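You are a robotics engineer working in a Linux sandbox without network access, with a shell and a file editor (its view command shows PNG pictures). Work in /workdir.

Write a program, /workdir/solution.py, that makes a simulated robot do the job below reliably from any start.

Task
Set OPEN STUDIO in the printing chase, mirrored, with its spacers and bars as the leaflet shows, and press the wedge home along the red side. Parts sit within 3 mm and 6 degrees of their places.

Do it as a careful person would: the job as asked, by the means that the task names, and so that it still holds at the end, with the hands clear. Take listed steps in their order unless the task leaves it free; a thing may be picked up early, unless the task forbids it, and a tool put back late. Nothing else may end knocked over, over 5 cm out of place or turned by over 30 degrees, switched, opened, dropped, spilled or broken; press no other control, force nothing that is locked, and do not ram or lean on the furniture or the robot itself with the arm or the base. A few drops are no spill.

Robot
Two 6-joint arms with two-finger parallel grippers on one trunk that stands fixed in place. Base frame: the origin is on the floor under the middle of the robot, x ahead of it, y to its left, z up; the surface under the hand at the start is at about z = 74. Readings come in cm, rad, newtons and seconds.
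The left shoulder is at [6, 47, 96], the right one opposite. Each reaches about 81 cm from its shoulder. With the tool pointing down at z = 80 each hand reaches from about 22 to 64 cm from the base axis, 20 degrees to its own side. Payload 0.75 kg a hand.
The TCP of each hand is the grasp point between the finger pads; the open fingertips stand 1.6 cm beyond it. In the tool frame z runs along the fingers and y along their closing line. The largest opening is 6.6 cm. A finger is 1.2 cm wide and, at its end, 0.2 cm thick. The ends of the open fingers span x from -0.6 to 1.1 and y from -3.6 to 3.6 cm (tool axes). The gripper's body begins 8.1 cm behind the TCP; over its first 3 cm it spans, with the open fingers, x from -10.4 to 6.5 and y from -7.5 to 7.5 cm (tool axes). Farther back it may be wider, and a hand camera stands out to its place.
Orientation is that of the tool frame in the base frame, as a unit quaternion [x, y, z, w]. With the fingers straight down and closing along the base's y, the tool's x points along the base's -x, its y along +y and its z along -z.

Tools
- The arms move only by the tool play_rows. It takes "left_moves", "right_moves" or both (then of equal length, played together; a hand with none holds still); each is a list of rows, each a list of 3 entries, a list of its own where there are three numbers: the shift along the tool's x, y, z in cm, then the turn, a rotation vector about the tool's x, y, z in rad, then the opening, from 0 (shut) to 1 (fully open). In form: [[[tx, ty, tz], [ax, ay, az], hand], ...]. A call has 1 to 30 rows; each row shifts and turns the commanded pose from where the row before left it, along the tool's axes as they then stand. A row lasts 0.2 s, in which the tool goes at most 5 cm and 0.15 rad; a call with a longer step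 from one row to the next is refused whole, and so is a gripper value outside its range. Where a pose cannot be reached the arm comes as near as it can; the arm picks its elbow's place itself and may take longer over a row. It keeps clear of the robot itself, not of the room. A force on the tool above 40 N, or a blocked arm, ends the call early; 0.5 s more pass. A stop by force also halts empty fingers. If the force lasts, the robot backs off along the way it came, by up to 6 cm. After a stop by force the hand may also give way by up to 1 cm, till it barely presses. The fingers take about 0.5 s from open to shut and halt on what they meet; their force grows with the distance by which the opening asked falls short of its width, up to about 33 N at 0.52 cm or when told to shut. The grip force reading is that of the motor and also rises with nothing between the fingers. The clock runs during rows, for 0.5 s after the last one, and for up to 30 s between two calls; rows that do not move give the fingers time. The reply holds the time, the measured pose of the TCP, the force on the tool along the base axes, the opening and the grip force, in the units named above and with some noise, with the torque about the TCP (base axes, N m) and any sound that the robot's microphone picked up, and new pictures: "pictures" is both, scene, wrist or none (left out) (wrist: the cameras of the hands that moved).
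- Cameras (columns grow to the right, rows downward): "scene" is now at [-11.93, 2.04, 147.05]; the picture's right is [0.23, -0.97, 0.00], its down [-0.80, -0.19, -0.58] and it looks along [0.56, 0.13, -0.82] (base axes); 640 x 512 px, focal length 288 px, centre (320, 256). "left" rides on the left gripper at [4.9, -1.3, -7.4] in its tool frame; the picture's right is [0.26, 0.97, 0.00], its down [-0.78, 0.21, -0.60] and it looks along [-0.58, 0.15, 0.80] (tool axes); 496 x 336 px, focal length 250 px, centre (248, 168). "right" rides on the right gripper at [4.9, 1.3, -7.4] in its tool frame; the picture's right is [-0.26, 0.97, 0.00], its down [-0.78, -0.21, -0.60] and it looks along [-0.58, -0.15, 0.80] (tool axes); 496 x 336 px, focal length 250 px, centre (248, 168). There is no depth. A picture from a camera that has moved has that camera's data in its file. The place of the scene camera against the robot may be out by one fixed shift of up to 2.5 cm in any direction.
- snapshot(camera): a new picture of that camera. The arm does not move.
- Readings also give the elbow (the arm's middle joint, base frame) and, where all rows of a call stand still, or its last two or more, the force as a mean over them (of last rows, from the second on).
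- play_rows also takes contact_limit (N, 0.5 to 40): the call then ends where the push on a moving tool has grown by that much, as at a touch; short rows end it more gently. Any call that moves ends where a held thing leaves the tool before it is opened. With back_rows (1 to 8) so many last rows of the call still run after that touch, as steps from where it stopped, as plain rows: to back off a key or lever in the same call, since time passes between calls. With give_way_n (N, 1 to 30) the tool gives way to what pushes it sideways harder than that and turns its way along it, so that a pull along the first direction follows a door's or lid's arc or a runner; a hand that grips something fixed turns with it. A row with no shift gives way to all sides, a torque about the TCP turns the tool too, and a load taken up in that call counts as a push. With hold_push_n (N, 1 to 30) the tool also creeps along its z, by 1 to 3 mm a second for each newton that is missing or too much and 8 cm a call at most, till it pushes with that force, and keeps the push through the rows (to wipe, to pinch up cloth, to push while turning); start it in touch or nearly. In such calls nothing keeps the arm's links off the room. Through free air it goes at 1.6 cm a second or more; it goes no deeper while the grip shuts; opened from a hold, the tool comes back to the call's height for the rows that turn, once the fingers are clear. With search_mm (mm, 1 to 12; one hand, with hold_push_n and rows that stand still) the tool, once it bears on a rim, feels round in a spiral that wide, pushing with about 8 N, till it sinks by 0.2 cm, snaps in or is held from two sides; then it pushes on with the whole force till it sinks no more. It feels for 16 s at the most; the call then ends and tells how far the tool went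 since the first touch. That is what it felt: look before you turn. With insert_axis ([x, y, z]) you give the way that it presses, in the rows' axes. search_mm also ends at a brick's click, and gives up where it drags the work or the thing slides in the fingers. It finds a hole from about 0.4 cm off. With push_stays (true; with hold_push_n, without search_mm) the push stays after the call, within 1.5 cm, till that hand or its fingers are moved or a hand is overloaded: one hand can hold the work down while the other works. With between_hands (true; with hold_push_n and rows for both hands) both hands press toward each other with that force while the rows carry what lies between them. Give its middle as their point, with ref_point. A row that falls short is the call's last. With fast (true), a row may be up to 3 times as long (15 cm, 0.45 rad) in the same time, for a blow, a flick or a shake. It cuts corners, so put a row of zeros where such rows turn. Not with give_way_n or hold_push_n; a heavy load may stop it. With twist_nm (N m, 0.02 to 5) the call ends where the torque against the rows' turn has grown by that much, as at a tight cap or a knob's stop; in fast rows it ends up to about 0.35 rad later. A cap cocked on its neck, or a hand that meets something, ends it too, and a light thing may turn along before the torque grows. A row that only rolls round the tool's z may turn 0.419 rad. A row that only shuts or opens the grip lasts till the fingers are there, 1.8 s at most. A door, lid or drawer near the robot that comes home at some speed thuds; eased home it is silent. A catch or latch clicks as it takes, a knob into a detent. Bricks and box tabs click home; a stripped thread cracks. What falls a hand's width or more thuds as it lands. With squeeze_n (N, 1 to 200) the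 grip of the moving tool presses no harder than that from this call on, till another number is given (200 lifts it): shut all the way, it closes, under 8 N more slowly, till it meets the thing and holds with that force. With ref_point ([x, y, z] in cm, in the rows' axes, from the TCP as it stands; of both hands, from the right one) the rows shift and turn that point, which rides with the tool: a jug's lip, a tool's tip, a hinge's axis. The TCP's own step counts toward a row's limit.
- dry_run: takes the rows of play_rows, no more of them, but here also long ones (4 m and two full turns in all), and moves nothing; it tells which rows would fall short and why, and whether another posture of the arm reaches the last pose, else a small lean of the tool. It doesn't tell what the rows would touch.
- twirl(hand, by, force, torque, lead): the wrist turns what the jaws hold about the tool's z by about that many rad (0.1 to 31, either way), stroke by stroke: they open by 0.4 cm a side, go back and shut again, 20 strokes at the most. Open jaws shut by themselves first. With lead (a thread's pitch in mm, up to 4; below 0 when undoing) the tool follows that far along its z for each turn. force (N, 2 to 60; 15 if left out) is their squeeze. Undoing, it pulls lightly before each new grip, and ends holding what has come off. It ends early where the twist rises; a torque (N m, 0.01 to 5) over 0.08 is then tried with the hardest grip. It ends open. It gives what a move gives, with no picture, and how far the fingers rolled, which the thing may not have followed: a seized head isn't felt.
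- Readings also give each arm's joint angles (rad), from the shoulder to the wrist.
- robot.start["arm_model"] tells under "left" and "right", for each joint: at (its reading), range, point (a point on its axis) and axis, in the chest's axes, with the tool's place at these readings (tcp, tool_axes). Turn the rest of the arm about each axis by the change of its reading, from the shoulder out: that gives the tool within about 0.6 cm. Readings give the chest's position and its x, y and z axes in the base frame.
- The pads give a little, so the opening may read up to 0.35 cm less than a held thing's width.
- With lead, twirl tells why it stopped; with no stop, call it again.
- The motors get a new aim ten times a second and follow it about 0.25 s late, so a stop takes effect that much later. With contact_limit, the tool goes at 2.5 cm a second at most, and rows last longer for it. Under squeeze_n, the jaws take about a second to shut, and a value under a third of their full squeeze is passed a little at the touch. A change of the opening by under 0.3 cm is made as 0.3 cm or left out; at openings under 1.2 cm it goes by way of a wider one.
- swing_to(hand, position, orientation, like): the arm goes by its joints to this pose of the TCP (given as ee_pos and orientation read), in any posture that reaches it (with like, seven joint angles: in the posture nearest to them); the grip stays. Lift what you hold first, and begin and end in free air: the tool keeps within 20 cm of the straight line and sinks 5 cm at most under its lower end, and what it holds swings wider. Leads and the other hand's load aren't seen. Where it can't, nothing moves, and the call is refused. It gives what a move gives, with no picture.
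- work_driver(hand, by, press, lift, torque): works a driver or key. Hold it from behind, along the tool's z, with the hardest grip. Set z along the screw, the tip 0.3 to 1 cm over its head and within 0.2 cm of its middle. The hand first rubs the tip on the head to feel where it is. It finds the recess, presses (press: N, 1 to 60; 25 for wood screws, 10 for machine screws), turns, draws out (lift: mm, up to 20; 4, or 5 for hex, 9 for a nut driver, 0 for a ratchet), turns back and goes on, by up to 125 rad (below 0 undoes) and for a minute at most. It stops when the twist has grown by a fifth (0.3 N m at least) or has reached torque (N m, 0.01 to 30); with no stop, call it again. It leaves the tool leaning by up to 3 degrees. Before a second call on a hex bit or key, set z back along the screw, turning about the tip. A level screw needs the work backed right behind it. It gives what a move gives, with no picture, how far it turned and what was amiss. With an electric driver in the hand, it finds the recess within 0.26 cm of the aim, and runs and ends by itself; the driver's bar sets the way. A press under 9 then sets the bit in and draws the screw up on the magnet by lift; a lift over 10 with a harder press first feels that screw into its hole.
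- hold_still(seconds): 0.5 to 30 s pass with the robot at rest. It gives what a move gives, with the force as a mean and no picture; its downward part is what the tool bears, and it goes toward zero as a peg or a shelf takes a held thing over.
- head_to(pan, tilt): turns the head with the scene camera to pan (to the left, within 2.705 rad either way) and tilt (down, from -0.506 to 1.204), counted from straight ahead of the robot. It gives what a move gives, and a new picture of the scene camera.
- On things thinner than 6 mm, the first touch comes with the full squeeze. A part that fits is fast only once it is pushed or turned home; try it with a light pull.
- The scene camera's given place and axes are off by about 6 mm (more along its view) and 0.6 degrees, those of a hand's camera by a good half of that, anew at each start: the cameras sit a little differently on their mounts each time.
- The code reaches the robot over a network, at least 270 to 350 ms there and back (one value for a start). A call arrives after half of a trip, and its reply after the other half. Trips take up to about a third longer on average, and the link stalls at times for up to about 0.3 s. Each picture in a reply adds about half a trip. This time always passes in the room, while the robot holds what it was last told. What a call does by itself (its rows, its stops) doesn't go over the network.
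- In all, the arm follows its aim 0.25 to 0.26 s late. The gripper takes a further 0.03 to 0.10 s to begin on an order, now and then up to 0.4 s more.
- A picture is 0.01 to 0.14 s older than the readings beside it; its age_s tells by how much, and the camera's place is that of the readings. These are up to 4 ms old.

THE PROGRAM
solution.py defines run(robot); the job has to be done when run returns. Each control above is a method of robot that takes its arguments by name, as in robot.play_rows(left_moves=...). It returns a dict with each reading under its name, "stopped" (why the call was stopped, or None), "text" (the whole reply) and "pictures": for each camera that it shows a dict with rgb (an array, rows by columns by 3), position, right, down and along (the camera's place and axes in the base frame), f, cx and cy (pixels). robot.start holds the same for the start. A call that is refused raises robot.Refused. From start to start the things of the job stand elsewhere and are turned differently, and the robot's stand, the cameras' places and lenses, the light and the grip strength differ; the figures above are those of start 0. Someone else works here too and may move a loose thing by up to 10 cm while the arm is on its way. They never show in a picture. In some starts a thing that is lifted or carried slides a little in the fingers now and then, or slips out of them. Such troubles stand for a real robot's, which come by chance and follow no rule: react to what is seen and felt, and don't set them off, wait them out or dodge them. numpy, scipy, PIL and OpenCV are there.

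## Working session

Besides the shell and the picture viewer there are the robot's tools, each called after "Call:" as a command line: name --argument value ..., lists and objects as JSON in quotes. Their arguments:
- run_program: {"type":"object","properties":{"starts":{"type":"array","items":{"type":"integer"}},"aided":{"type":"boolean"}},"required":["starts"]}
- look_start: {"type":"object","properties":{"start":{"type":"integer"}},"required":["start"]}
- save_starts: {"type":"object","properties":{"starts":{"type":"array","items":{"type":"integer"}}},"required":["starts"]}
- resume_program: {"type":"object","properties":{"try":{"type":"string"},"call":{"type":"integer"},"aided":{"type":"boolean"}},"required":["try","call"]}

Start 0 reads:
clock: 0.0
left_ee_pos: [32.16, 14.69, 105.33]
left_orientation: [0.003, 1.0, 0.009, -0.007]
left_wrist_force: [0.2, -0.3, -0.5]
left_moment: [-0.05, -0.02, -0.01]
left_width: 6.59
left_finger_force: 0.1
left_joint angles: [0.89, 0.209, 0.0, 1.323, 0.0, 1.634, 0.885]
left_elbow: [13.61, 37.6, 124.11]
right_ee_pos: [33.62, -10.73, 104.45]
right_orientation: [-0.003, 1.0, -0.009, -0.007]
right_wrist_force: [-0.7, 0.1, -0.2]
right_moment: [0.02, 0.04, -0.01]
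right_width: 6.59
right_finger_force: 0.2
right_joint angles: [0.92, 0.36, 0.0, 1.131, 0.0, 1.674, 0.913]
right_elbow: [15.79, -34.21, 122.02]
chest position: [0.01, -0.01, 96.01]
chest axes: [[1.0, 0.0, 0.0], [0.0, 1.0, 0.0], [0.0, 0.0, 1.0]]
head pan, tilt: [0.229, 0.958]
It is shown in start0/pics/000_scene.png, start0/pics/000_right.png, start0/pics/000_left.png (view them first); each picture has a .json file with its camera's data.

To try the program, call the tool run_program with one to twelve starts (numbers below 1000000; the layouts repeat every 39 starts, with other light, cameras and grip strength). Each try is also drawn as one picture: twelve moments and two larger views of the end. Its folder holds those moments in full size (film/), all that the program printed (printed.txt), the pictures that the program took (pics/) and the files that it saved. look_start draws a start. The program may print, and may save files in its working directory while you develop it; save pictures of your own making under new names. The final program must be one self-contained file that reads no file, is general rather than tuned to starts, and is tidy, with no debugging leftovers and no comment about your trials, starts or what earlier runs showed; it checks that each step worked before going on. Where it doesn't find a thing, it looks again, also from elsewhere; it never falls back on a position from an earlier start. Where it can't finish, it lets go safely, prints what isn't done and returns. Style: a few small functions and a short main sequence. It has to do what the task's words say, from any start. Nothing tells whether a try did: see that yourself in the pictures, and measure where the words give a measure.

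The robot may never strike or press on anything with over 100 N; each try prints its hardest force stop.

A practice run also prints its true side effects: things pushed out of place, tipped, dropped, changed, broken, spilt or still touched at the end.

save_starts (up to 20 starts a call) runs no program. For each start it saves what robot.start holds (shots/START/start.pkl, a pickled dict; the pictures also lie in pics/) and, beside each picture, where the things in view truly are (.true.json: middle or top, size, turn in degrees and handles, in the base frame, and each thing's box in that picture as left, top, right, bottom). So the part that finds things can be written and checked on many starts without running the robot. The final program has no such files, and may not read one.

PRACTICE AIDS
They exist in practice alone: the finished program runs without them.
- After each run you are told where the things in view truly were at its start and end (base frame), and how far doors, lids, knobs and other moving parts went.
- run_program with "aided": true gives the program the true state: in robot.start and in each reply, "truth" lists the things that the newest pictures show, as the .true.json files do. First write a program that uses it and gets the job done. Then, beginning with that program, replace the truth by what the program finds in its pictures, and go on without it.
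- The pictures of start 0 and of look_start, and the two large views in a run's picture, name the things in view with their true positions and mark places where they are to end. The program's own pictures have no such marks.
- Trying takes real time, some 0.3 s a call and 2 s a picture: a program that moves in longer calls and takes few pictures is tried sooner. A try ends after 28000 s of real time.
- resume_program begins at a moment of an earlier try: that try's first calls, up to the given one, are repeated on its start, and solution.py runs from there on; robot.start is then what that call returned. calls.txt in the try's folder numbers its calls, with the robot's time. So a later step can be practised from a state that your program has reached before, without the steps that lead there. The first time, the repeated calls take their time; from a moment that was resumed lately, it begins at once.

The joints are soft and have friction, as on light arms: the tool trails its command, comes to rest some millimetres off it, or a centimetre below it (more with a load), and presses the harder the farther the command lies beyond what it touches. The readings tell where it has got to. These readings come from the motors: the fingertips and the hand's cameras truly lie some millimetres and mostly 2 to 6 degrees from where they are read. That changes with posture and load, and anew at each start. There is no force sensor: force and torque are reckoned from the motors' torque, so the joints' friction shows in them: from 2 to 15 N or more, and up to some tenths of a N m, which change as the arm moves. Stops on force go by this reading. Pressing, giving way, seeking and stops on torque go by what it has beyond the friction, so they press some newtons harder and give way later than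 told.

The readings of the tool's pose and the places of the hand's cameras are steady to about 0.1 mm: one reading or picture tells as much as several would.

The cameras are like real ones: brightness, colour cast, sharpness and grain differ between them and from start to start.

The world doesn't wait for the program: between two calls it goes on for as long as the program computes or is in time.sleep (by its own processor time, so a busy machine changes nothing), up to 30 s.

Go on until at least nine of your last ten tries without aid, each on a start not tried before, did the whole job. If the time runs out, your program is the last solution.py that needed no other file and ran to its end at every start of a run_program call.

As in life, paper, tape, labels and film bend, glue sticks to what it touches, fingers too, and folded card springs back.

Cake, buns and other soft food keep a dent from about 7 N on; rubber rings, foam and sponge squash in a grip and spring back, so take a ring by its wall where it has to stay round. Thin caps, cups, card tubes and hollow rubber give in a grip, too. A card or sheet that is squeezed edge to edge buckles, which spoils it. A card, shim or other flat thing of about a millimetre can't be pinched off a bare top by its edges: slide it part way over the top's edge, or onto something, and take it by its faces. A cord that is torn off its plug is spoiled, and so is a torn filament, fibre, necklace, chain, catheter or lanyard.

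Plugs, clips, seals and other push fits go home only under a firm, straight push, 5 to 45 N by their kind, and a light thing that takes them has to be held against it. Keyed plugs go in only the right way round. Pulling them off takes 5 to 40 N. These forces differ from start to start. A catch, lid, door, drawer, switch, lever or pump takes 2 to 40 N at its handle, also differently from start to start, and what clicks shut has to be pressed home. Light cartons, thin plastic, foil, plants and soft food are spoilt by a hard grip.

```bash
cd /workdir; ls -laR . | head -50; cat start0/pics/*.json; nproc; free -g; python3 -V; pip list 2>/dev/null
```

```text
.:
total 16
drwxr-xr-x  4 agent agent 4096 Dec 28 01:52 .
drwxr-xr-x 22 root  root  4096 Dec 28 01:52 ..
drwxr-xr-x  2 agent agent 4096 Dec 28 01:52 pics
drwxr-xr-x  3 agent agent 4096 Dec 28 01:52 start0

./pics:
total 8
drwxr-xr-x 2 agent agent 4096 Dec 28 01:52 .
drwxr-xr-x 4 agent agent 4096 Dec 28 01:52 ..

./start0:
total 12
drwxr-xr-x 3 agent agent 4096 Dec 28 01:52 .
drwxr-xr-x 4 agent agent 4096 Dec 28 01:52 ..
drwxr-xr-x 2 agent agent 4096 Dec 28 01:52 pics

./start0/pics:
total 996
drwxr-xr-x 2 agent agent   4096 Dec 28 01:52 .
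drwxr-xr-x 3 agent agent   4096 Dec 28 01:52 ..
-rw-r--r-- 1 agent agent    193 Jan  1  1970 000_left.json
-rw-r--r-- 1 agent agent 273278 Jan  1  1970 000_left.png
-rw-r--r-- 1 agent agent    198 Jan  1  1970 000_right.json
-rw-r--r-- 1 agent agent 223985 Jan  1  1970 000_right.png
-rw-r--r-- 1 agent agent    195 Jan  1  1970 000_scene.json
-rw-r--r-- 1 agent agent 495657 Jan  1  1970 000_scene.png
{"position": [27.42, 13.28, 112.77], "right": [-0.2509, 0.9678, 0.02], "down": [0.7853, 0.1915, 0.5887], "along": [0.566, 0.1634, -0.8081], "f": 250.5, "cx": 248.0, "cy": 168.0, "age_s": 0.037}{"position": [28.84, -9.35, 111.84], "right": [0.2506, 0.9678, -0.0209], "down": [0.7848, -0.1905, 0.5898], "along": [0.5668, -0.1642, -0.8073], "f": 250.5, "cx": 248.0, "cy": 168.0, "age_s": 0.019}{"position": [-11.93, 2.04, 147.05], "right": [0.2269, -0.9739, 0.0], "down": [-0.7964, -0.1856, -0.5756], "along": [0.5606, 0.1306, -0.8177], "f": 288.0, "cx": 320.0, "cy": 256.0, "age_s": 0.02}2
               total        used        free      shared  buff/cache   available
Mem:               3           0           3           0           0           3
Swap:              0           0           0
Python 3.13.15
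```

View /workdir/start0/pics/000_scene.png

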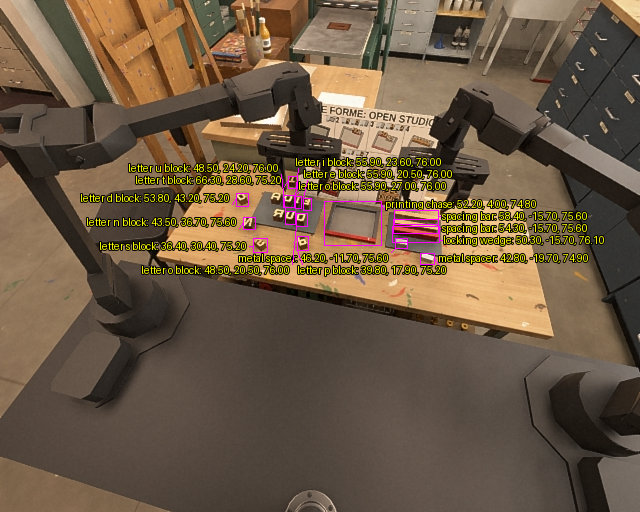

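View /workdir/start0/pics/000_right.png

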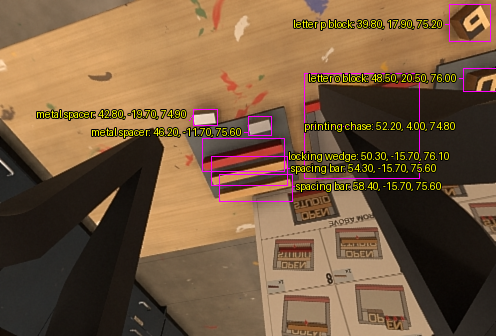

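View /workdir/start0/pics/000_left.png

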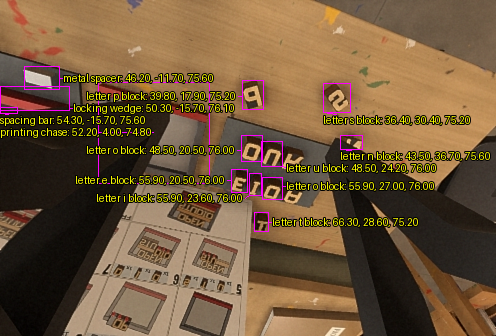

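Call:
save_starts --starts '[0,1,2,3,4,5,6,7,8,9,10,11,12,13,14,15,16,17,18,19]'

```text
shots/0: start.pkl, pics/000_scene.true.json, pics/000_right.true.json, pics/000_left.true.json
shots/1: start.pkl, pics/000_scene.true.json, pics/000_right.true.json, pics/000_left.true.json
shots/2: start.pkl, pics/000_scene.true.json, pics/000_right.true.json, pics/000_left.true.json
shots/3: start.pkl, pics/000_scene.true.json, pics/000_right.true.json, pics/000_left.true.json
shots/4: start.pkl, pics/000_scene.true.json, pics/000_right.true.json, pics/000_left.true.json
shots/5: start.pkl, pics/000_scene.true.json, pics/000_right.true.json, pics/000_left.true.json
shots/6: start.pkl, pics/000_scene.true.json, pics/000_right.true.json, pics/000_left.true.json
shots/7: start.pkl, pics/000_scene.true.json, pics/000_right.true.json, pics/000_left.true.json
shots/8: start.pkl, pics/000_scene.true.json, pics/000_right.true.json, pics/000_left.true.json
shots/9: start.pkl, pics/000_scene.true.json, pics/000_right.true.json, pics/000_left.true.json
shots/10: start.pkl, pics/000_scene.true.json, pics/000_right.true.json, pics/000_left.true.json
shots/11: start.pkl, pics/000_scene.true.json, pics/000_right.true.json, pics/000_left.true.json
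shots/12: start.pkl, pics/000_scene.true.json, pics/000_right.true.json, pics/000_left.true.json
shots/13: start.pkl, pics/000_scene.true.json, pics/000_right.true.json, pics/000_left.true.json
shots/14: start.pkl, pics/000_scene.true.json, pics/000_right.true.json, pics/000_left.true.json
shots/15: start.pkl, pics/000_scene.true.json, pics/000_right.true.json, pics/000_left.true.json
shots/16: start.pkl, pics/000_scene.true.json, pics/000_right.true.json, pics/000_left.true.json
shots/17: start.pkl, pics/000_scene.true.json, pics/000_right.true.json, pics/000_left.true.json
shots/18: start.pkl, pics/000_scene.true.json, pics/000_right.true.json, pics/000_left.true.json
shots/19: start.pkl, pics/000_scene.true.json, pics/000_right.true.json, pics/000_left.true.json
```

Call:
save_starts --starts '[20,21,22,23,24,25,26,27,28,29,30,31,32,33,34,35,36,37,38]'

```text
shots/20: start.pkl, pics/000_scene.true.json, pics/000_right.true.json, pics/000_left.true.json
shots/21: start.pkl, pics/000_scene.true.json, pics/000_right.true.json, pics/000_left.true.json
shots/22: start.pkl, pics/000_scene.true.json, pics/000_right.true.json, pics/000_left.true.json
shots/23: start.pkl, pics/000_scene.true.json, pics/000_right.true.json, pics/000_left.true.json
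shots/24: start.pkl, pics/000_scene.true.json, pics/000_right.true.json, pics/000_left.true.json
shots/25: start.pkl, pics/000_scene.true.json, pics/000_right.true.json, pics/000_left.true.json
shots/26: start.pkl, pics/000_scene.true.json, pics/000_right.true.json, pics/000_left.true.json
shots/27: start.pkl, pics/000_scene.true.json, pics/000_right.true.json, pics/000_left.true.json
shots/28: start.pkl, pics/000_scene.true.json, pics/000_right.true.json, pics/000_left.true.json
shots/29: start.pkl, pics/000_scene.true.json, pics/000_right.true.json, pics/000_left.true.json
shots/30: start.pkl, pics/000_scene.true.json, pics/000_right.true.json, pics/000_left.true.json
shots/31: start.pkl, pics/000_scene.true.json, pics/000_right.true.json, pics/000_left.true.json
shots/32: start.pkl, pics/000_scene.true.json, pics/000_right.true.json, pics/000_left.true.json
shots/33: start.pkl, pics/000_scene.true.json, pics/000_right.true.json, pics/000_left.true.json
shots/34: start.pkl, pics/000_scene.true.json, pics/000_right.true.json, pics/000_left.true.json
shots/35: start.pkl, pics/000_scene.true.json, pics/000_right.true.json, pics/000_left.true.json
shots/36: start.pkl, pics/000_scene.true.json, pics/000_right.true.json, pics/000_left.true.json
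shots/37: start.pkl, pics/000_scene.true.json, pics/000_right.true.json, pics/000_left.true.json
shots/38: start.pkl, pics/000_scene.true.json, pics/000_right.true.json, pics/000_left.true.json
```

```bash
cd /workdir; mkdir -p v; cat > montage.py <<'E'
import sys,pickle,cv2,numpy as np
def load(s): return pickle.load(open(f'shots/{s}/start.pkl','rb'))
ims=[]
for s in range(0,12):
    im=load(s)['pictures']['scene']['rgb'][60:340,130:550]
    im=cv2.resize(im,None,fx=1.5,fy=1.5,interpolation=cv2.INTER_CUBIC)
    cv2.putText(im,str(s),(5,25),0,1,(255,255,0),2)
    ims.append(im)
M=np.vstack([np.hstack(ims[i:i+3]) for i in range(0,12,3)])
cv2.imwrite('v/m.png',M[:,:,::-1])
E
python3 montage.py
```

```text
(no output)
```

View /workdir/v/m.png

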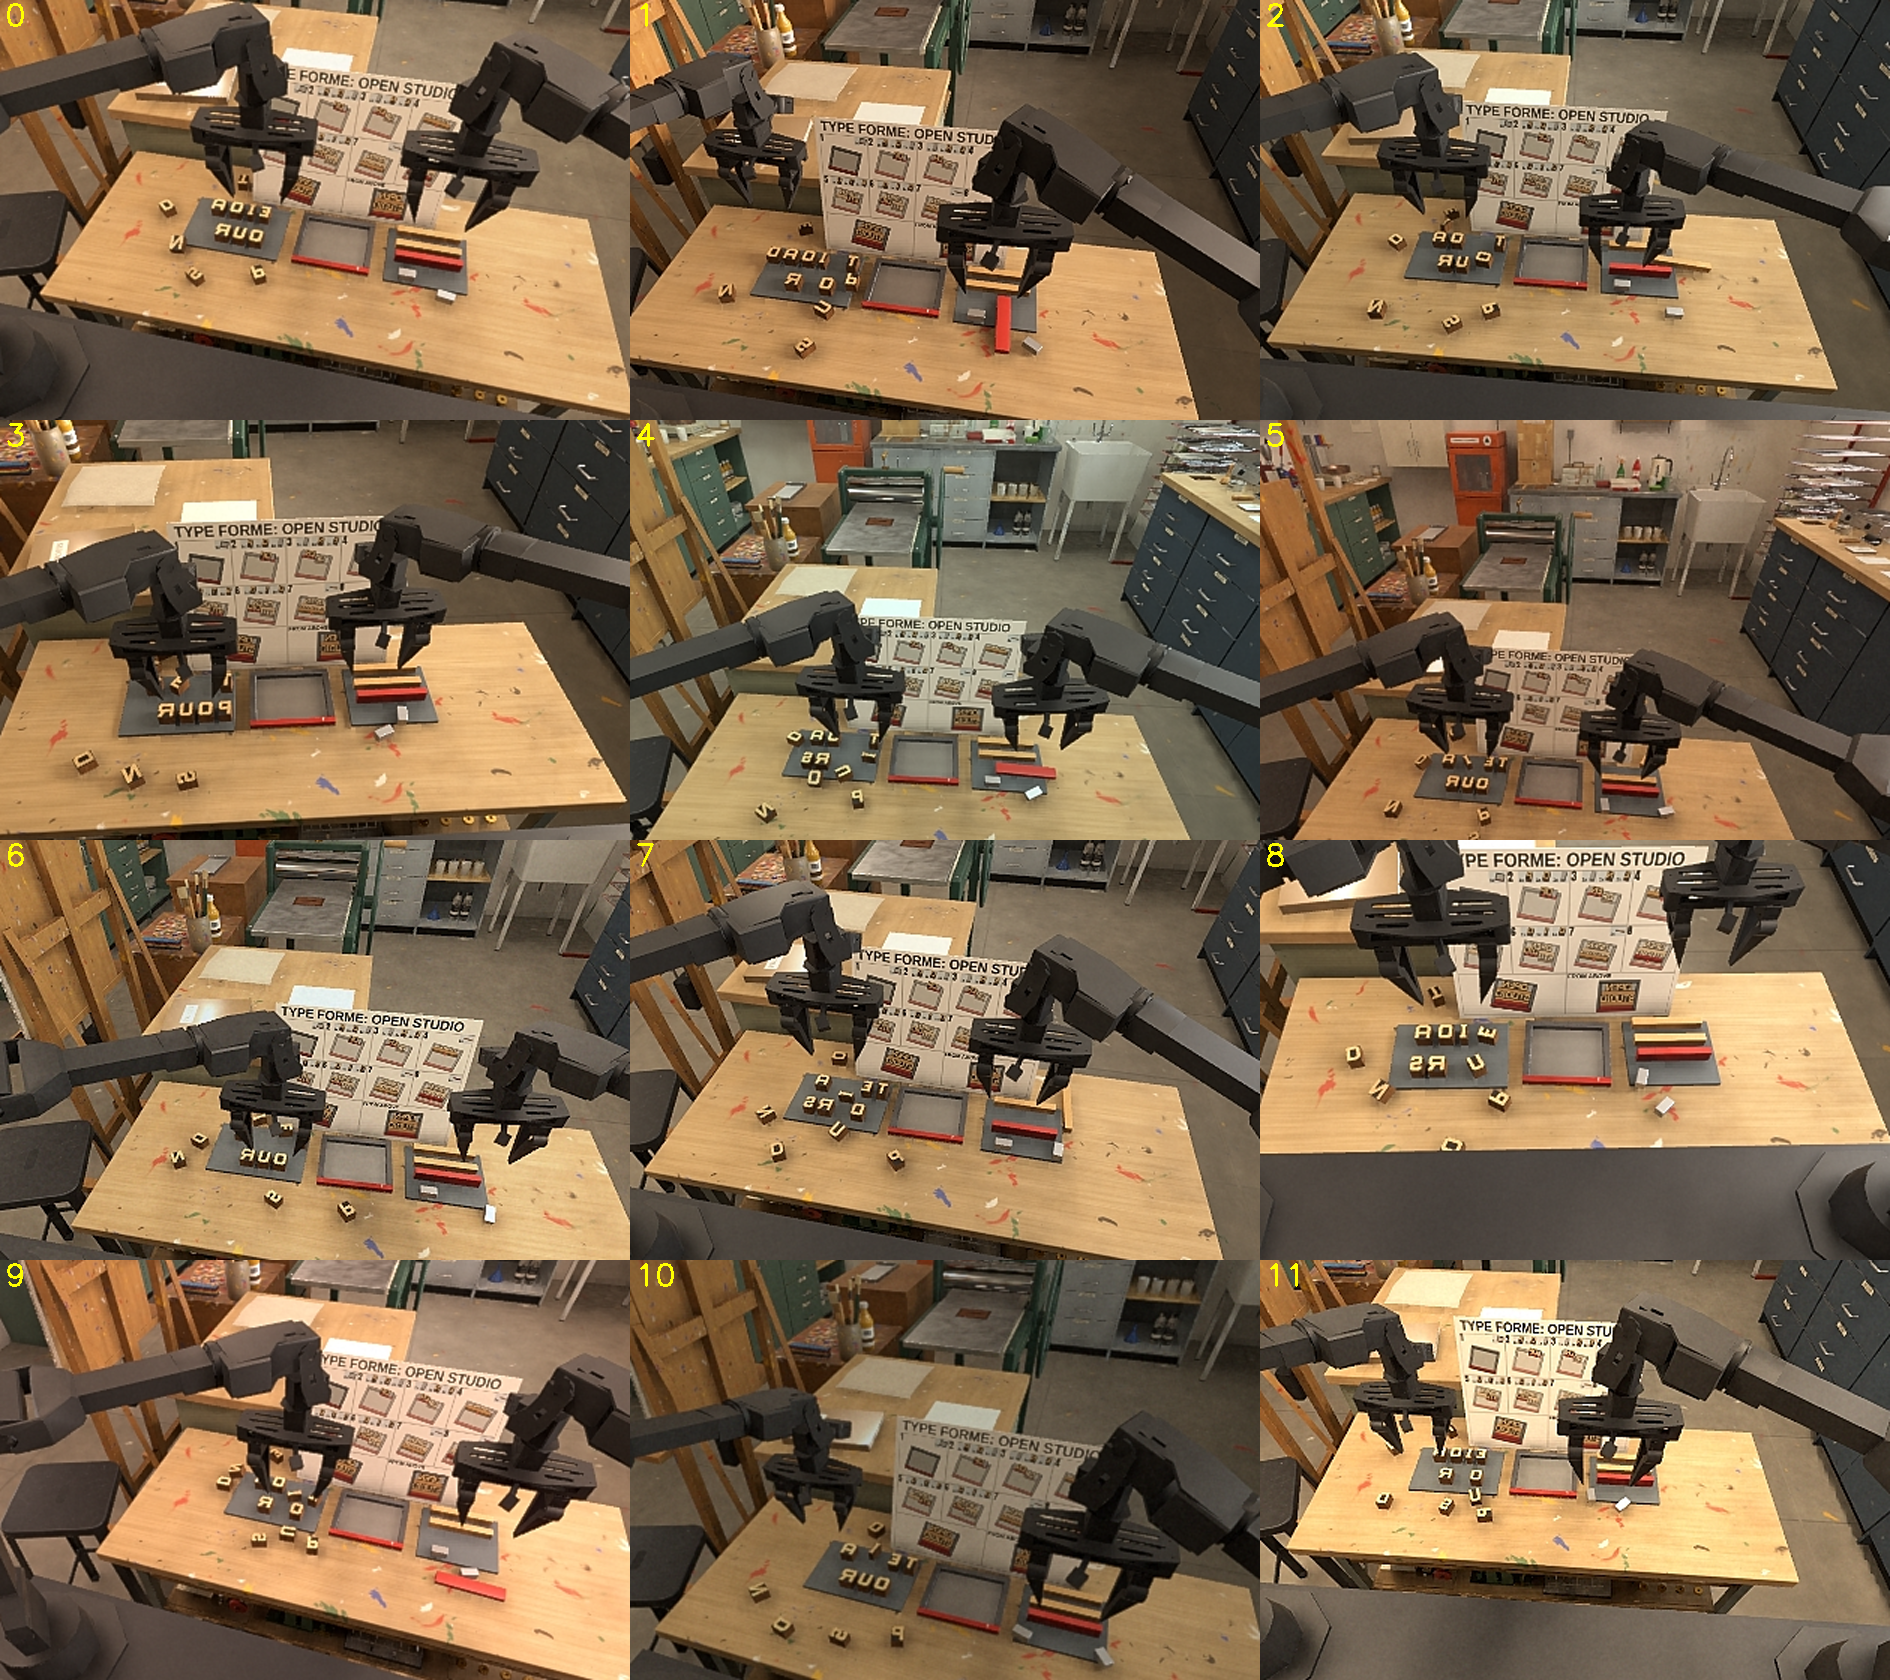

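```bash
cd /workdir; cat > tab.py <<'E'
import json,sys,pickle
for s in range(39):
    T={}
    for c in ['scene','left','right']:
        for t in json.load(open(f'shots/{s}/pics/000_{c}.true.json'))['things']:
            T[(t['name'],tuple(t['centre']))]=t
    d=pickle.load(open(f'shots/{s}/start.pkl','rb'))
    print('==',s,len(T),d['left_ee_pos'],d['right_ee_pos'],d['head pan, tilt'],d['chest position'], d['pictures']['scene']['f'],d['pictures']['left']['f'])
    out=[]
    for k,t in sorted(T.items()):
        n=t['name'].replace('letter ','').replace(' block','').replace('printing ','').replace('metal ','').replace('spacing ','').replace('locking ','')
        out.append(f"{n}({t['centre'][0]:.0f},{t['centre'][1]:.0f},{t['centre'][2]:.1f} y{t['yaw']:.0f}"+(f" T{t['tilt']}" if t['tilt'] else '')+")")
    print(' '.join(out))
E
python3 tab.py
```

```text
== 0 16 [32.16, 14.69, 105.33] [33.62, -10.73, 104.45] [0.229, 0.958] [0.01, -0.01, 96.01] 288.0 250.5
d(54,43,75.2 y140) e(56,20,76.0 y-90) i(56,24,76.0 y-90) n(44,37,75.6 y96 T18) o(48,20,76.0 y-90) o(56,27,76.0 y-90) p(40,18,75.2 y123) s(36,30,75.2 y-32) t(66,29,75.2 y96) u(48,24,76.0 y-90) wedge(50,-16,76.1 y-90) spacer(43,-20,74.9 y58 T90) spacer(46,-12,75.6 y0) chase(52,4,74.8 y-90) bar(54,-16,75.6 y-90) bar(58,-16,75.6 y-90)
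== 1 16 [44.51, 35.15, 102.06] [28.69, -2.09, 104.6] [0.169, 0.857] [-0.01, 0.0, 96.0] 290.3 250.5
d(56,45,76.0 y-90) e(67,42,75.2 y27) i(56,34,76.0 y-90) n(44,52,75.2 y-68) o(48,30,76.0 y-90) o(56,37,76.0 y-90) p(51,26,76.0 y92) s(33,30,75.2 y-123) t(56,27,76.0 y-90) u(43,30,75.2 y-23) wedge(45,-7,75.5 y-179 T90) spacer(41,-13,74.8 y-35) spacer(46,-2,75.6 y0) chase(52,14,74.8 y-90) bar(54,-6,75.6 y-90) bar(58,-6,75.6 y-90)
== 2 16 [36.29, 20.76, 103.39] [34.28, -8.0, 96.97] [0.086, 0.904] [0.0, -0.01, 95.99] 273.1 250.5
d(55,42,75.2 y147) e(66,31,75.2 y36) i(61,31,75.6 y-102 T15) n(35,40,75.2 y-86) o(50,20,76.0 y171) o(56,27,76.0 y-90) p(37,16,75.2 y28) s(33,23,75.2 y-141) t(56,17,76.0 y-90) u(48,24,76.0 y-90) wedge(50,-16,76.1 y-90) spacer(40,-23,74.8 y0) spacer(46,-12,75.6 y0) chase(52,4,74.8 y-90) bar(54,-26,75.5 y89 T6) bar(58,-16,75.6 y-90)
== 3 16 [33.92, 9.91, 99.02] [37.84, -17.4, 98.68] [-0.058, 0.878] [-0.02, -0.02, 96.0] 316.1 250.5
d(39,32,75.2 y-148) e(56,16,76.0 y57) i(62,22,75.2 y45) n(35,23,75.2 y-59) o(48,10,76.0 y-90) o(67,21,75.2 y-150) p(48,7,76.0 y-90) s(34,13,75.2 y13) t(56,7,76.0 y-90) u(48,14,76.0 y-90) wedge(50,-26,76.1 y-90) spacer(42,-23,74.9 y-157 T90) spacer(46,-27,75.6 y-98) chase(52,-6,74.8 y-90) bar(54,-26,75.6 y-90) bar(58,-26,75.6 y-90)
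== 4 16 [32.5, 14.11, 104.65] [32.17, -14.5, 104.17] [0.086, 0.745] [-0.0, -0.0, 95.99] 262.5 250.5
d(55,37,76.0 y159) e(66,30,75.2 y17) i(50,17,76.0 y174) n(34,37,75.2 y-30) o(44,29,75.6 y-90 T20) o(56,27,76.0 y-90) p(39,18,75.2 y-73) s(48,32,76.0 y-90) t(56,17,76.0 y-90) u(45,22,76.0 y37) wedge(50,-20,75.5 y88 T90) spacer(44,-21,75.4 y-149 T22) spacer(46,-12,75.6 y0) chase(52,4,74.8 y-88) bar(54,-16,75.6 y-90) bar(58,-16,75.6 y-90)
== 5 16 [31.47, 16.2, 106.97] [33.85, -9.76, 102.06] [0.089, 0.693] [0.01, 0.01, 95.99] 249.2 250.5
d(55,38,75.7 y58 T18) e(56,20,76.0 y-90) i(56,26,76.0 y-54) n(40,40,75.2 y89) o(48,20,76.0 y-90) o(67,33,75.2 y34) p(40,18,75.2 y119) s(34,19,75.2 y-61) t(56,17,76.0 y-90) u(48,24,76.0 y-90) wedge(50,-16,76.1 y-90) spacer(45,-24,75.6 y18) spacer(46,-9,75.6 y95) chase(52,4,74.8 y-90) bar(54,-16,75.6 y-90) bar(65,-23,75.3 y-26 T4)
== 6 16 [32.92, 12.96, 99.29] [36.8, -19.62, 99.13] [0.18, 0.81] [-0.0, 0.0, 95.98] 278.8 250.5
d(52,36,75.2 y-23) e(58,16,76.0 y17) i(62,23,75.2 y35) n(46,39,75.2 y-55) o(48,16,76.0 y-90) o(67,26,75.2 y10) p(39,-0,75.2 y128) s(39,15,75.2 y-29) t(56,12,76.0 y-90) u(48,19,76.0 y-90) wedge(50,-21,76.1 y-90) spacer(43,-29,75.2 y82 T14) spacer(46,-17,75.6 y0) chase(52,-1,74.8 y-88) bar(54,-21,75.6 y-90) bar(58,-21,75.6 y-90)
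== 7 16 [35.23, 22.47, 105.76] [34.74, -5.69, 102.93] [0.202, 0.894] [0.0, 0.02, 96.02] 280.9 250.5
d(35,39,75.2 y120) e(56,26,76.0 y-90) i(52,30,76.0 y179) n(44,46,75.2 y53) o(48,26,76.0 y-90) o(66,36,75.2 y5) p(38,14,75.2 y-47) s(48,37,76.0 y-90) t(56,22,76.0 y-90) u(43,28,75.6 y-120 T16) wedge(50,-11,76.1 y-90) spacer(46,-7,75.6 y0) spacer(47,-18,75.6 y-97) chase(52,10,74.8 y-88) bar(58,-11,75.6 y-90) bar(60,-20,74.8 y1)
== 8 16 [27.21, 9.92, 106.28] [35.34, -22.26, 103.91] [-0.021, 1.087] [0.0, -0.01, 95.99] 307.2 250.5
d(42,34,75.2 y104) e(46,9,76.0 y163) i(46,14,76.0 y-90) n(34,28,75.6 y-128 T19) o(22,14,75.2 y160) o(46,17,76.0 y-90) p(31,7,75.2 y149) s(38,22,76.0 y-90) t(57,20,75.2 y117) u(38,11,76.0 y-63) wedge(40,-26,76.1 y-90) spacer(30,-23,74.8 y-135) spacer(35,-19,75.6 y74) chase(42,-6,74.8 y-93) bar(44,-26,75.6 y-90) bar(48,-26,75.6 y-90)
== 9 16 [32.04, 15.02, 103.96] [33.0, -12.56, 104.71] [0.283, 0.902] [0.01, 0.01, 96.01] 283.6 250.5
d(58,40,75.2 y-179) e(72,31,75.2 y-29) i(58,22,76.0 y-153) n(63,39,75.6 y5 T17) o(54,20,76.0 y-90) o(61,27,76.0 y-90) p(46,15,75.2 y101) s(44,26,75.2 y15) t(59,18,76.0 y75) u(47,21,75.2 y-176) wedge(45,-18,74.7 y87 T90) spacer(48,-18,74.9 y17 T90) spacer(51,-12,75.6 y0) chase(57,4,74.8 y-90) bar(59,-16,75.6 y-90) bar(63,-16,75.6 y-90)
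== 10 16 [41.35, 37.28, 98.42] [28.65, -2.78, 106.78] [0.319, 0.768] [0.0, -0.0, 96.02] 309.0 250.5
d(34,45,75.2 y-14) e(56,30,76.0 y-90) i(58,36,76.0 y80) n(40,54,75.2 y52) o(48,30,76.0 y-90) o(66,39,75.2 y-111) p(38,24,75.2 y-75) s(35,34,75.2 y174) t(56,27,76.0 y-90) u(48,34,76.0 y-90) wedge(50,-6,76.1 y-90) spacer(45,-13,75.6 y-56) spacer(46,1,75.6 y-19) chase(52,14,74.8 y-89) bar(54,-6,75.6 y-90) bar(58,-6,75.6 y-90)
== 11 16 [38.55, 24.59, 99.17] [28.02, -7.12, 105.65] [0.07, 1.002] [-0.0, 0.01, 96.0] 254.5 250.5
d(45,41,75.2 y-93) e(61,20,76.0 y-90) i(61,24,76.0 y-90) n(64,44,75.2 y-44) o(54,20,76.0 y-90) o(61,27,76.0 y-90) p(43,17,75.2 y11) s(44,26,75.2 y-105) t(71,31,75.2 y-51) u(48,20,75.5 y-74 T15) wedge(55,-16,76.1 y-90) spacer(48,-15,75.3 y46 T14) spacer(50,-8,75.6 y-83) chase(57,4,74.8 y-90) bar(59,-16,75.6 y-90) bar(63,-16,75.6 y-90)
== 12 16 [36.22, 20.91, 98.46] [27.89, -7.38, 104.52] [0.204, 0.956] [-0.01, 0.01, 96.0] 278.0 250.5
d(56,43,75.2 y124) e(56,20,76.0 y-90) i(67,33,75.2 y-84) n(37,40,75.2 y112) o(42,25,75.2 y-177) o(65,29,75.2 y123) p(38,18,75.2 y-88) s(38,32,75.2 y-112) t(56,17,76.0 y-90) u(51,20,76.0 y166) wedge(50,-16,76.1 y-90) spacer(45,-9,75.6 y-107) spacer(49,-26,74.9 y98 T90) chase(52,3,74.8 y-89) bar(54,-16,75.6 y-90) bar(58,-16,75.6 y-90)
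== 13 16 [35.44, 22.17, 106.44] [27.83, -7.6, 106.26] [0.236, 0.958] [0.0, -0.01, 95.99] 292.9 250.5
d(49,43,75.2 y88) e(56,22,76.0 y127) i(64,30,75.2 y138) n(56,43,75.2 y-122) o(48,20,76.0 y-90) o(56,27,76.0 y-90) p(51,15,76.0 y77) s(34,28,75.2 y-31) t(56,17,76.0 y-90) u(43,23,75.5 y-99 T15) wedge(50,-16,76.1 y-90) spacer(46,-20,75.6 y0) spacer(46,-12,75.6 y0) chase(52,4,74.8 y-90) bar(54,-16,75.6 y-90) bar(58,-16,75.6 y-90)
== 14 16 [27.82, 7.94, 106.29] [32.23, -14.41, 100.25] [-0.192, 0.885] [0.01, -0.0, 96.01] 271.7 250.5
d(56,34,75.2 y16) e(66,20,75.2 y-94) i(61,21,75.2 y-173) n(39,29,75.2 y56) o(51,12,76.0 y-2) o(56,17,76.0 y-90) p(40,8,75.2 y82) s(48,22,76.0 y-90) t(56,7,76.0 y-90) u(43,14,75.6 y-123 T13) wedge(50,-26,76.1 y-90) spacer(43,-27,75.3 y38 T17) spacer(46,-17,75.6 y-112) chase(52,-6,74.8 y-90) bar(54,-26,75.6 y-90) bar(58,-26,75.6 y-90)
== 15 16 [32.42, 13.99, 101.79] [40.1, -23.92, 101.66] [-0.035, 0.995] [0.0, -0.01, 96.0] 295.9 250.5
d(59,31,76.0 y48) e(65,27,75.2 y-54) i(56,17,76.0 y26) n(46,34,75.5 y61 T18) o(42,17,75.2 y-115) o(56,22,76.0 y-90) p(36,4,75.2 y-87) s(37,19,75.2 y4) t(52,12,76.0 y-107) u(42,24,75.2 y-172) wedge(50,-21,76.1 y-90) spacer(41,-30,74.8 y107) spacer(46,-17,75.6 y0) chase(52,-1,74.8 y-90) bar(54,-21,75.6 y-90) bar(58,-21,75.6 y-90)
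== 16 16 [37.01, 19.34, 97.26] [34.28, -8.22, 102.62] [0.209, 0.934] [0.01, -0.0, 96.02] 256.4 250.5
d(43,45,75.2 y136) e(61,26,76.0 y-90) i(71,35,75.2 y12) n(50,38,76.0 y177) o(54,26,76.0 y-90) o(61,32,76.0 y-90) p(43,19,75.2 y180) s(42,32,75.2 y3) t(58,22,76.0 y92) u(48,26,75.5 y36 T23) wedge(44,-20,74.7 y-113 T90) spacer(47,-6,74.9 y166 T90) spacer(57,-14,75.6 y150) chase(57,8,74.8 y-91) bar(63,-22,74.8 y174 T90) bar(63,-11,75.6 y-90)
== 17 16 [32.23, 14.5, 100.09] [32.73, -13.26, 104.58] [0.192, 0.883] [0.0, 0.0, 96.0] 317.3 250.5
d(43,44,75.2 y-48) e(63,32,75.2 y40) i(67,30,75.2 y178) n(49,42,75.2 y173) o(48,20,76.0 y-90) o(56,27,76.0 y-90) p(38,4,75.2 y56) s(39,19,75.2 y-81) t(55,20,76.0 y73) u(48,24,76.0 y-90) wedge(50,-16,76.1 y-90) spacer(44,-23,75.3 y139 T18) spacer(46,-12,75.6 y0) chase(52,4,74.8 y-90) bar(54,-19,75.6 y90) bar(58,-16,75.6 y-90)
== 18 16 [32.02, 15.05, 100.74] [33.2, -11.6, 102.6] [-0.038, 1.087] [0.01, -0.01, 96.0] 269.3 250.5
d(56,42,75.2 y71) e(56,20,76.0 y-90) i(63,28,75.2 y-65) n(37,40,75.2 y10) o(42,20,75.2 y164) o(54,26,76.0 y-128) p(37,7,75.2 y-27) s(40,29,75.2 y-39) t(56,17,76.0 y-90) u(48,24,76.0 y-90) wedge(50,-16,76.1 y-90) spacer(40,-13,74.8 y-16) spacer(46,-12,75.6 y0) chase(52,4,74.8 y-90) bar(54,-16,75.6 y-90) bar(58,-16,75.6 y-90)
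== 19 16 [34.81, 23.26, 104.29] [28.34, -5.49, 106.32] [0.225, 1.004] [-0.0, 0.01, 95.98] 331.1 250.5
d(40,42,75.2 y63) e(56,26,76.0 y-90) i(65,35,75.2 y-166) n(40,48,75.2 y57) o(48,26,76.0 y-90) o(56,30,76.0 y159) p(41,22,75.2 y152) s(36,30,75.2 y-60) t(56,22,76.0 y-90) u(42,27,75.2 y65) wedge(50,-11,76.1 y-90) spacer(42,-10,74.8 y31) spacer(46,-7,75.6 y0) chase(52,9,74.8 y-90) bar(54,-15,75.6 y-90) bar(65,-16,75.3 y162 T4)
== 20 16 [36.34, 20.61, 100.63] [27.8, -7.84, 105.93] [0.318, 0.723] [-0.01, -0.01, 95.99] 298.0 250.5
d(58,46,75.2 y96) e(61,26,76.0 y-90) i(61,29,76.0 y-90) n(43,41,75.2 y-97) o(47,25,75.2 y148) o(71,36,75.2 y157) p(54,22,76.0 y-90) s(40,26,75.2 y67) t(61,22,76.0 y-90) u(54,29,76.0 y-90) wedge(55,-15,75.5 y84 T90) spacer(51,-8,75.6 y103) spacer(51,-2,75.6 y31) chase(57,9,74.8 y-90) bar(59,-11,75.6 y-90) bar(63,-11,75.6 y-90)
== 21 16 [32.61, 13.76, 98.96] [33.3, -11.5, 102.89] [0.232, 1.007] [-0.01, -0.0, 96.0] 249.8 250.5
d(40,40,75.2 y-54) e(56,20,76.0 y-90) i(67,31,75.2 y-153) n(58,44,75.2 y46) o(48,20,76.0 y-90) o(62,31,75.2 y-179) p(37,4,75.2 y83) s(38,31,75.2 y-148) t(56,17,76.0 y-90) u(42,24,75.2 y47) wedge(50,-16,76.1 y-90) spacer(43,-19,74.9 y45 T90) spacer(45,-8,75.6 y18) chase(52,4,74.8 y-90) bar(54,-16,75.6 y-90) bar(58,-16,75.6 y-90)
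== 22 16 [37.96, 22.77, 98.18] [33.65, -10.47, 104.24] [0.276, 0.899] [-0.02, -0.02, 95.99] 316.3 250.5
d(40,40,75.2 y-44) e(66,30,75.2 y-170) i(62,33,74.6 y-121 T90) n(46,41,75.2 y-138) o(42,19,75.2 y3) o(56,27,76.0 y-90) p(36,17,75.2 y-1) s(37,27,75.2 y116) t(56,17,76.0 y-90) u(48,24,76.0 y-90) wedge(50,-16,76.1 y-90) spacer(46,-26,74.8 y-79) spacer(46,-9,75.6 y-123) chase(52,4,74.8 y-90) bar(54,-16,75.6 y-90) bar(58,-16,75.6 y-90)
== 23 16 [31.64, 34.57, 107.98] [28.69, -2.25, 106.03] [0.311, 0.808] [0.0, -0.0, 96.02] 273.7 250.5
d(44,54,75.2 y165) e(46,30,76.0 y-90) i(52,43,75.2 y-6) n(39,48,75.7 y-22 T18) o(38,30,76.0 y-90) o(46,37,76.0 y-90) p(27,16,75.2 y139) s(23,40,75.2 y-51) t(46,27,76.0 y-90) u(38,34,76.0 y-90) wedge(32,-7,74.7 y95 T90) spacer(36,-2,75.6 y0) spacer(39,-11,75.6 y-115) chase(42,14,74.8 y-90) bar(44,-6,75.6 y-90) bar(48,-6,75.6 y-90)
== 24 16 [27.97, 7.33, 106.52] [42.84, -27.08, 99.96] [0.096, 0.88] [-0.0, -0.01, 95.98] 268.8 250.5
d(41,34,75.2 y-45) e(61,19,75.2 y-180) i(65,21,75.2 y65) n(40,25,75.2 y-109) o(42,14,75.2 y-22) o(56,14,76.0 y-30) p(39,4,75.2 y28) s(48,22,76.0 y-90) t(56,7,76.0 y-90) u(48,14,76.0 y-90) wedge(50,-26,76.1 y-90) spacer(45,-26,75.6 y-95) spacer(47,-20,75.6 y-17) chase(52,-6,74.8 y-88) bar(54,-26,75.6 y-90) bar(58,-26,75.6 y-90)
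== 25 16 [44.96, 27.31, 97.52] [28.0, -6.93, 104.72] [0.024, 0.838] [-0.01, -0.01, 96.01] 279.0 250.5
d(48,35,76.0 y-90) e(56,20,76.0 y-90) i(67,33,75.2 y117) n(47,43,75.2 y146) o(42,21,75.2 y-87) o(57,24,76.0 y93) p(38,10,75.2 y-98) s(33,20,75.2 y106) t(56,17,76.0 y-90) u(48,24,76.0 y-90) wedge(50,-16,76.1 y-90) spacer(44,-25,74.8 y-113) spacer(46,-9,75.6 y-91) chase(52,4,74.8 y-90) bar(54,-16,75.6 y-90) bar(56,-26,74.8 y-1)
== 26 16 [36.87, 24.44, 98.1] [33.8, -9.72, 101.45] [0.002, 0.784] [0.02, 0.01, 96.01] 296.8 250.5
d(40,36,75.2 y-111) e(56,20,76.0 y-90) i(63,29,75.2 y178) n(52,44,75.2 y105) o(42,24,75.2 y-23) o(64,33,75.2 y93) p(48,17,76.0 y-90) s(48,32,76.0 y-90) t(56,17,76.0 y-90) u(48,24,76.0 y-90) wedge(50,-16,76.1 y-90) spacer(42,-21,74.9 y163 T90) spacer(46,-12,75.6 y0) chase(52,4,74.8 y-90) bar(54,-16,75.6 y-90) bar(58,-16,75.6 y-90)
== 27 16 [31.26, 16.69, 107.41] [33.56, -10.76, 99.97] [0.309, 0.735] [-0.02, 0.0, 96.01] 271.8 250.5
d(38,37,75.2 y-147) e(66,30,75.2 y-1) i(56,24,76.0 y-90) n(56,43,75.2 y-87) o(48,20,76.0 y-90) o(56,27,76.0 y-90) p(47,16,76.0 y-92) s(35,22,75.2 y-94) t(56,17,76.0 y-90) u(48,24,76.0 y-90) wedge(50,-16,76.1 y-90) spacer(33,-11,74.8 y-51) spacer(46,-12,75.6 y0) chase(52,4,74.8 y-90) bar(54,-16,75.6 y-90) bar(58,-16,75.6 y-90)
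== 28 16 [41.25, 35.79, 101.96] [34.98, -3.14, 99.31] [0.356, 1.035] [-0.0, 0.02, 96.01] 329.7 250.5
d(42,43,75.8 y63 T22) e(46,26,76.0 y-90) i(46,29,76.0 y-90) n(26,41,75.2 y-171) o(38,26,76.0 y-90) o(55,36,75.2 y-52) p(32,22,75.2 y-86) s(22,32,75.2 y-110) t(46,22,76.0 y-90) u(38,29,76.0 y-90) wedge(40,-11,76.1 y-90) spacer(30,-15,74.8 y-44) spacer(34,-4,75.5 y66 T20) chase(42,9,74.8 y-90) bar(44,-11,75.6 y-90) bar(55,-17,75.3 y-16 T4)
== 29 16 [36.48, 20.39, 102.01] [33.43, -11.34, 101.04] [0.07, 0.904] [-0.0, 0.0, 96.01] 259.9 250.5
d(53,44,75.2 y71) e(61,20,76.0 y-90) i(61,25,76.0 y-33) n(50,38,75.7 y-118 T18) o(48,24,75.2 y-25) o(59,17,76.0 y-89) p(50,16,76.0 y-71) s(40,24,75.2 y-57) t(70,30,75.2 y-103) u(54,24,76.0 y-90) wedge(55,-16,76.1 y-90) spacer(46,-13,74.8 y67) spacer(51,-12,75.6 y0) chase(57,4,74.8 y-90) bar(59,-16,75.6 y-90) bar(63,-16,75.6 y-90)
== 30 16 [35.69, 21.79, 106.48] [38.5, -15.78, 97.38] [0.157, 0.925] [0.02, -0.0, 96.0] 301.9 250.5
d(40,41,75.2 y-71) e(56,20,76.0 y-90) i(57,27,76.0 y-19) n(59,41,75.2 y-86) o(43,21,75.6 y140 T22) o(62,30,75.2 y4) p(38,7,75.2 y-39) s(35,21,75.2 y18) t(56,17,76.0 y-90) u(48,24,76.0 y-90) wedge(50,-16,76.1 y-90) spacer(41,-24,74.8 y-102) spacer(45,-12,75.6 y143) chase(52,5,74.8 y-90) bar(54,-16,75.6 y-90) bar(58,-16,75.6 y-90)
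== 31 16 [46.13, 33.65, 98.63] [33.6, -10.71, 101.68] [0.234, 0.972] [-0.01, -0.02, 96.01] 311.7 250.5
d(61,47,75.2 y-22) e(63,32,76.0 y-84) i(61,29,76.0 y-90) n(44,43,75.2 y172) o(54,26,76.0 y-90) o(71,38,75.2 y131) p(42,16,75.2 y-58) s(41,24,75.2 y-88) t(61,22,76.0 y-90) u(54,29,76.0 y-90) wedge(45,-20,75.2 y-179 T70) spacer(45,-14,74.8 y-99) spacer(51,-7,75.6 y0) chase(57,9,74.8 y-88) bar(59,-11,75.6 y-90) bar(63,-11,75.6 y-90)
== 32 16 [45.6, 28.61, 97.67] [33.89, -9.57, 98.99] [0.054, 0.864] [0.01, 0.01, 96.0] 322.0 250.5
d(40,42,75.2 y85) e(62,28,75.2 y7) i(66,33,75.2 y112) n(50,39,75.6 y-12 T17) o(48,20,76.0 y-90) o(56,27,76.0 y-90) p(48,17,76.0 y-90) s(35,22,75.2 y-159) t(56,17,76.0 y-90) u(48,24,76.0 y-90) wedge(40,-19,75.2 y2 T90) spacer(42,-24,74.8 y41) spacer(49,-10,75.6 y119) chase(52,4,74.8 y-90) bar(54,-16,75.6 y-90) bar(58,-16,75.6 y-90)
== 33 16 [27.25, 9.96, 105.51] [32.54, -13.73, 99.54] [0.031, 0.939] [0.01, 0.01, 95.99] 308.5 250.5
d(32,37,75.2 y-55) e(44,13,76.0 y-167) i(56,24,75.2 y-178) n(41,36,75.2 y-6) o(33,16,75.6 y-38 T22) o(45,20,76.0 y117) p(38,12,76.0 y-90) s(38,27,76.0 y-90) t(51,24,75.2 y-171) u(39,16,76.0 y57) wedge(41,-27,75.5 y-95 T90) spacer(31,-24,74.8 y49) spacer(34,-17,75.4 y-87 T19) chase(42,-2,74.8 y-92) bar(44,-21,75.6 y-90) bar(48,-21,75.6 y-90)
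== 34 16 [43.72, 24.75, 97.21] [32.76, -13.15, 100.87] [0.286, 0.942] [0.01, -0.01, 95.98] 246.2 250.5
d(39,38,75.2 y82) e(56,20,76.0 y-90) i(63,27,75.2 y92) n(57,43,75.2 y145) o(42,22,75.2 y70) o(65,32,75.2 y-99) p(41,17,75.2 y-94) s(34,30,75.2 y-74) t(58,17,76.0 y90) u(48,21,76.0 y-36) wedge(50,-16,76.1 y-90) spacer(40,-23,74.8 y40) spacer(44,-11,75.4 y68 T17) chase(52,4,74.8 y-90) bar(54,-16,75.6 y-90) bar(58,-16,75.6 y-90)
== 35 16 [37.02, 19.43, 103.07] [33.85, -9.64, 101.49] [0.25, 1.056] [-0.0, -0.01, 95.99] 272.1 250.5
d(56,42,75.2 y-4) e(56,20,76.0 y-90) i(67,33,75.2 y-55) n(43,32,75.6 y105 T15) o(48,20,76.0 y-90) o(66,27,75.2 y86) p(37,18,75.2 y71) s(48,32,76.0 y-90) t(56,17,76.0 y-90) u(43,20,75.6 y77 T16) wedge(40,-22,74.7 y65 T90) spacer(46,-8,75.6 y-31) spacer(49,-25,74.8 y-87) chase(53,5,74.8 y-91) bar(54,-12,75.6 y-84) bar(58,-16,75.6 y-90)
== 36 16 [32.4, 14.23, 105.8] [32.3, -14.31, 104.05] [0.003, 0.834] [0.0, -0.0, 96.0] 262.1 250.5
d(64,38,75.6 y74 T26) e(73,30,75.2 y-49) i(58,22,76.0 y156) n(44,41,75.2 y43) o(54,20,76.0 y-90) o(66,30,75.6 y-57 T13) p(42,15,75.2 y86) s(38,24,75.2 y-107) t(61,17,76.0 y-90) u(54,24,76.0 y-90) wedge(55,-16,76.1 y-90) spacer(46,-18,74.8 y-55) spacer(50,-10,75.6 y15) chase(57,4,74.8 y-90) bar(59,-16,75.6 y-90) bar(63,-16,75.6 y-90)
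== 37 16 [44.72, 39.83, 98.79] [28.0, -7.19, 103.77] [0.333, 0.853] [-0.0, 0.01, 96.01] 274.2 250.5
d(44,48,75.2 y-79) e(46,26,76.0 y-90) i(46,29,76.0 y-90) n(33,39,75.6 y16 T21) o(33,33,75.5 y68 T18) o(53,36,75.2 y-174) p(29,22,75.2 y38) s(28,34,75.2 y148) t(48,32,76.0 y88) u(38,29,76.0 y-90) wedge(41,-16,75.5 y88 T90) spacer(36,-12,75.6 y175) spacer(40,-6,75.6 y-15) chase(42,9,74.8 y-90) bar(44,-11,75.6 y-90) bar(48,-11,75.6 y-90)
== 38 16 [26.22, 12.45, 106.82] [28.01, -6.67, 94.87] [-0.038, 0.935] [0.01, -0.02, 96.0] 329.6 250.5
d(41,34,76.0 y-33) e(51,20,76.0 y-90) i(50,17,76.0 y-99) n(45,41,75.2 y14) o(44,20,76.0 y-90) o(51,27,76.0 y-90) p(44,17,76.0 y-90) s(31,28,75.2 y167) t(62,30,75.2 y75) u(44,24,76.0 y-90) wedge(41,-26,75.0 y0 T102) spacer(35,-14,74.8 y9) spacer(41,-12,75.6 y0) chase(47,4,74.8 y-90) bar(49,-16,75.6 y-90) bar(53,-16,75.6 y-90)
```

Call:
look_start --start 8

```text
clock: 0.0
left_ee_pos: [27.21, 9.92, 106.28]
left_orientation: [0.002, 1.0, 0.01, -0.005]
left_wrist_force: [-0.6, -0.1, 0.4]
left_moment: [-0.01, 0.0, 0.02]
left_width: 6.59
left_finger_force: 0.0
left_joint angles: [1.051, 0.253, 0.0, 1.227, 0.0, 1.684, 1.047]
left_elbow: [12.62, 35.49, 123.51]
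right_ee_pos: [35.34, -22.26, 103.91]
right_orientation: [-0.001, 1.0, -0.007, -0.008]
right_wrist_force: [-0.3, 0.6, -0.4]
right_moment: [0.03, -0.01, 0.02]
right_width: 6.59
right_finger_force: 0.1
right_joint angles: [0.7, 0.098, 0.0, 1.52, 0.0, 1.546, 0.698]
right_elbow: [12.81, -41.3, 125.29]
chest position: [0.0, -0.01, 95.99]
chest axes: [[1.0, 0.0, 0.0], [0.0, 1.0, 0.0], [0.0, 0.0, 1.0]]
head pan, tilt: [-0.021, 1.087]
pictures: runs/003_start8/pics/000_scene.png, runs/003_start8/pics/000_right.png, runs/003_start8/pics/000_left.png
```

```bash
cd /workdir; ls -R runs; python3 -c "
import cv2
im=cv2.imread('runs/003_start8/pics/000_scene.png')
cv2.imwrite('v/a.png',cv2.resize(im[20:300,130:530],None,fx=4,fy=4,interpolation=cv2.INTER_CUBIC))
import pickle
d=pickle.load(open('shots/8/start.pkl','rb'))
im=d['pictures']['scene']['rgb']
cv2.imwrite('v/b.png',cv2.resize(im[50:190,240:440,::-1],None,fx=8,fy=8,interpolation=cv2.INTER_CUBIC))
"
```

```text
runs:
003_start8

runs/003_start8:
pics

runs/003_start8/pics:
000_left.json
000_left.png
000_right.json
000_right.png
000_scene.json
000_scene.png
```

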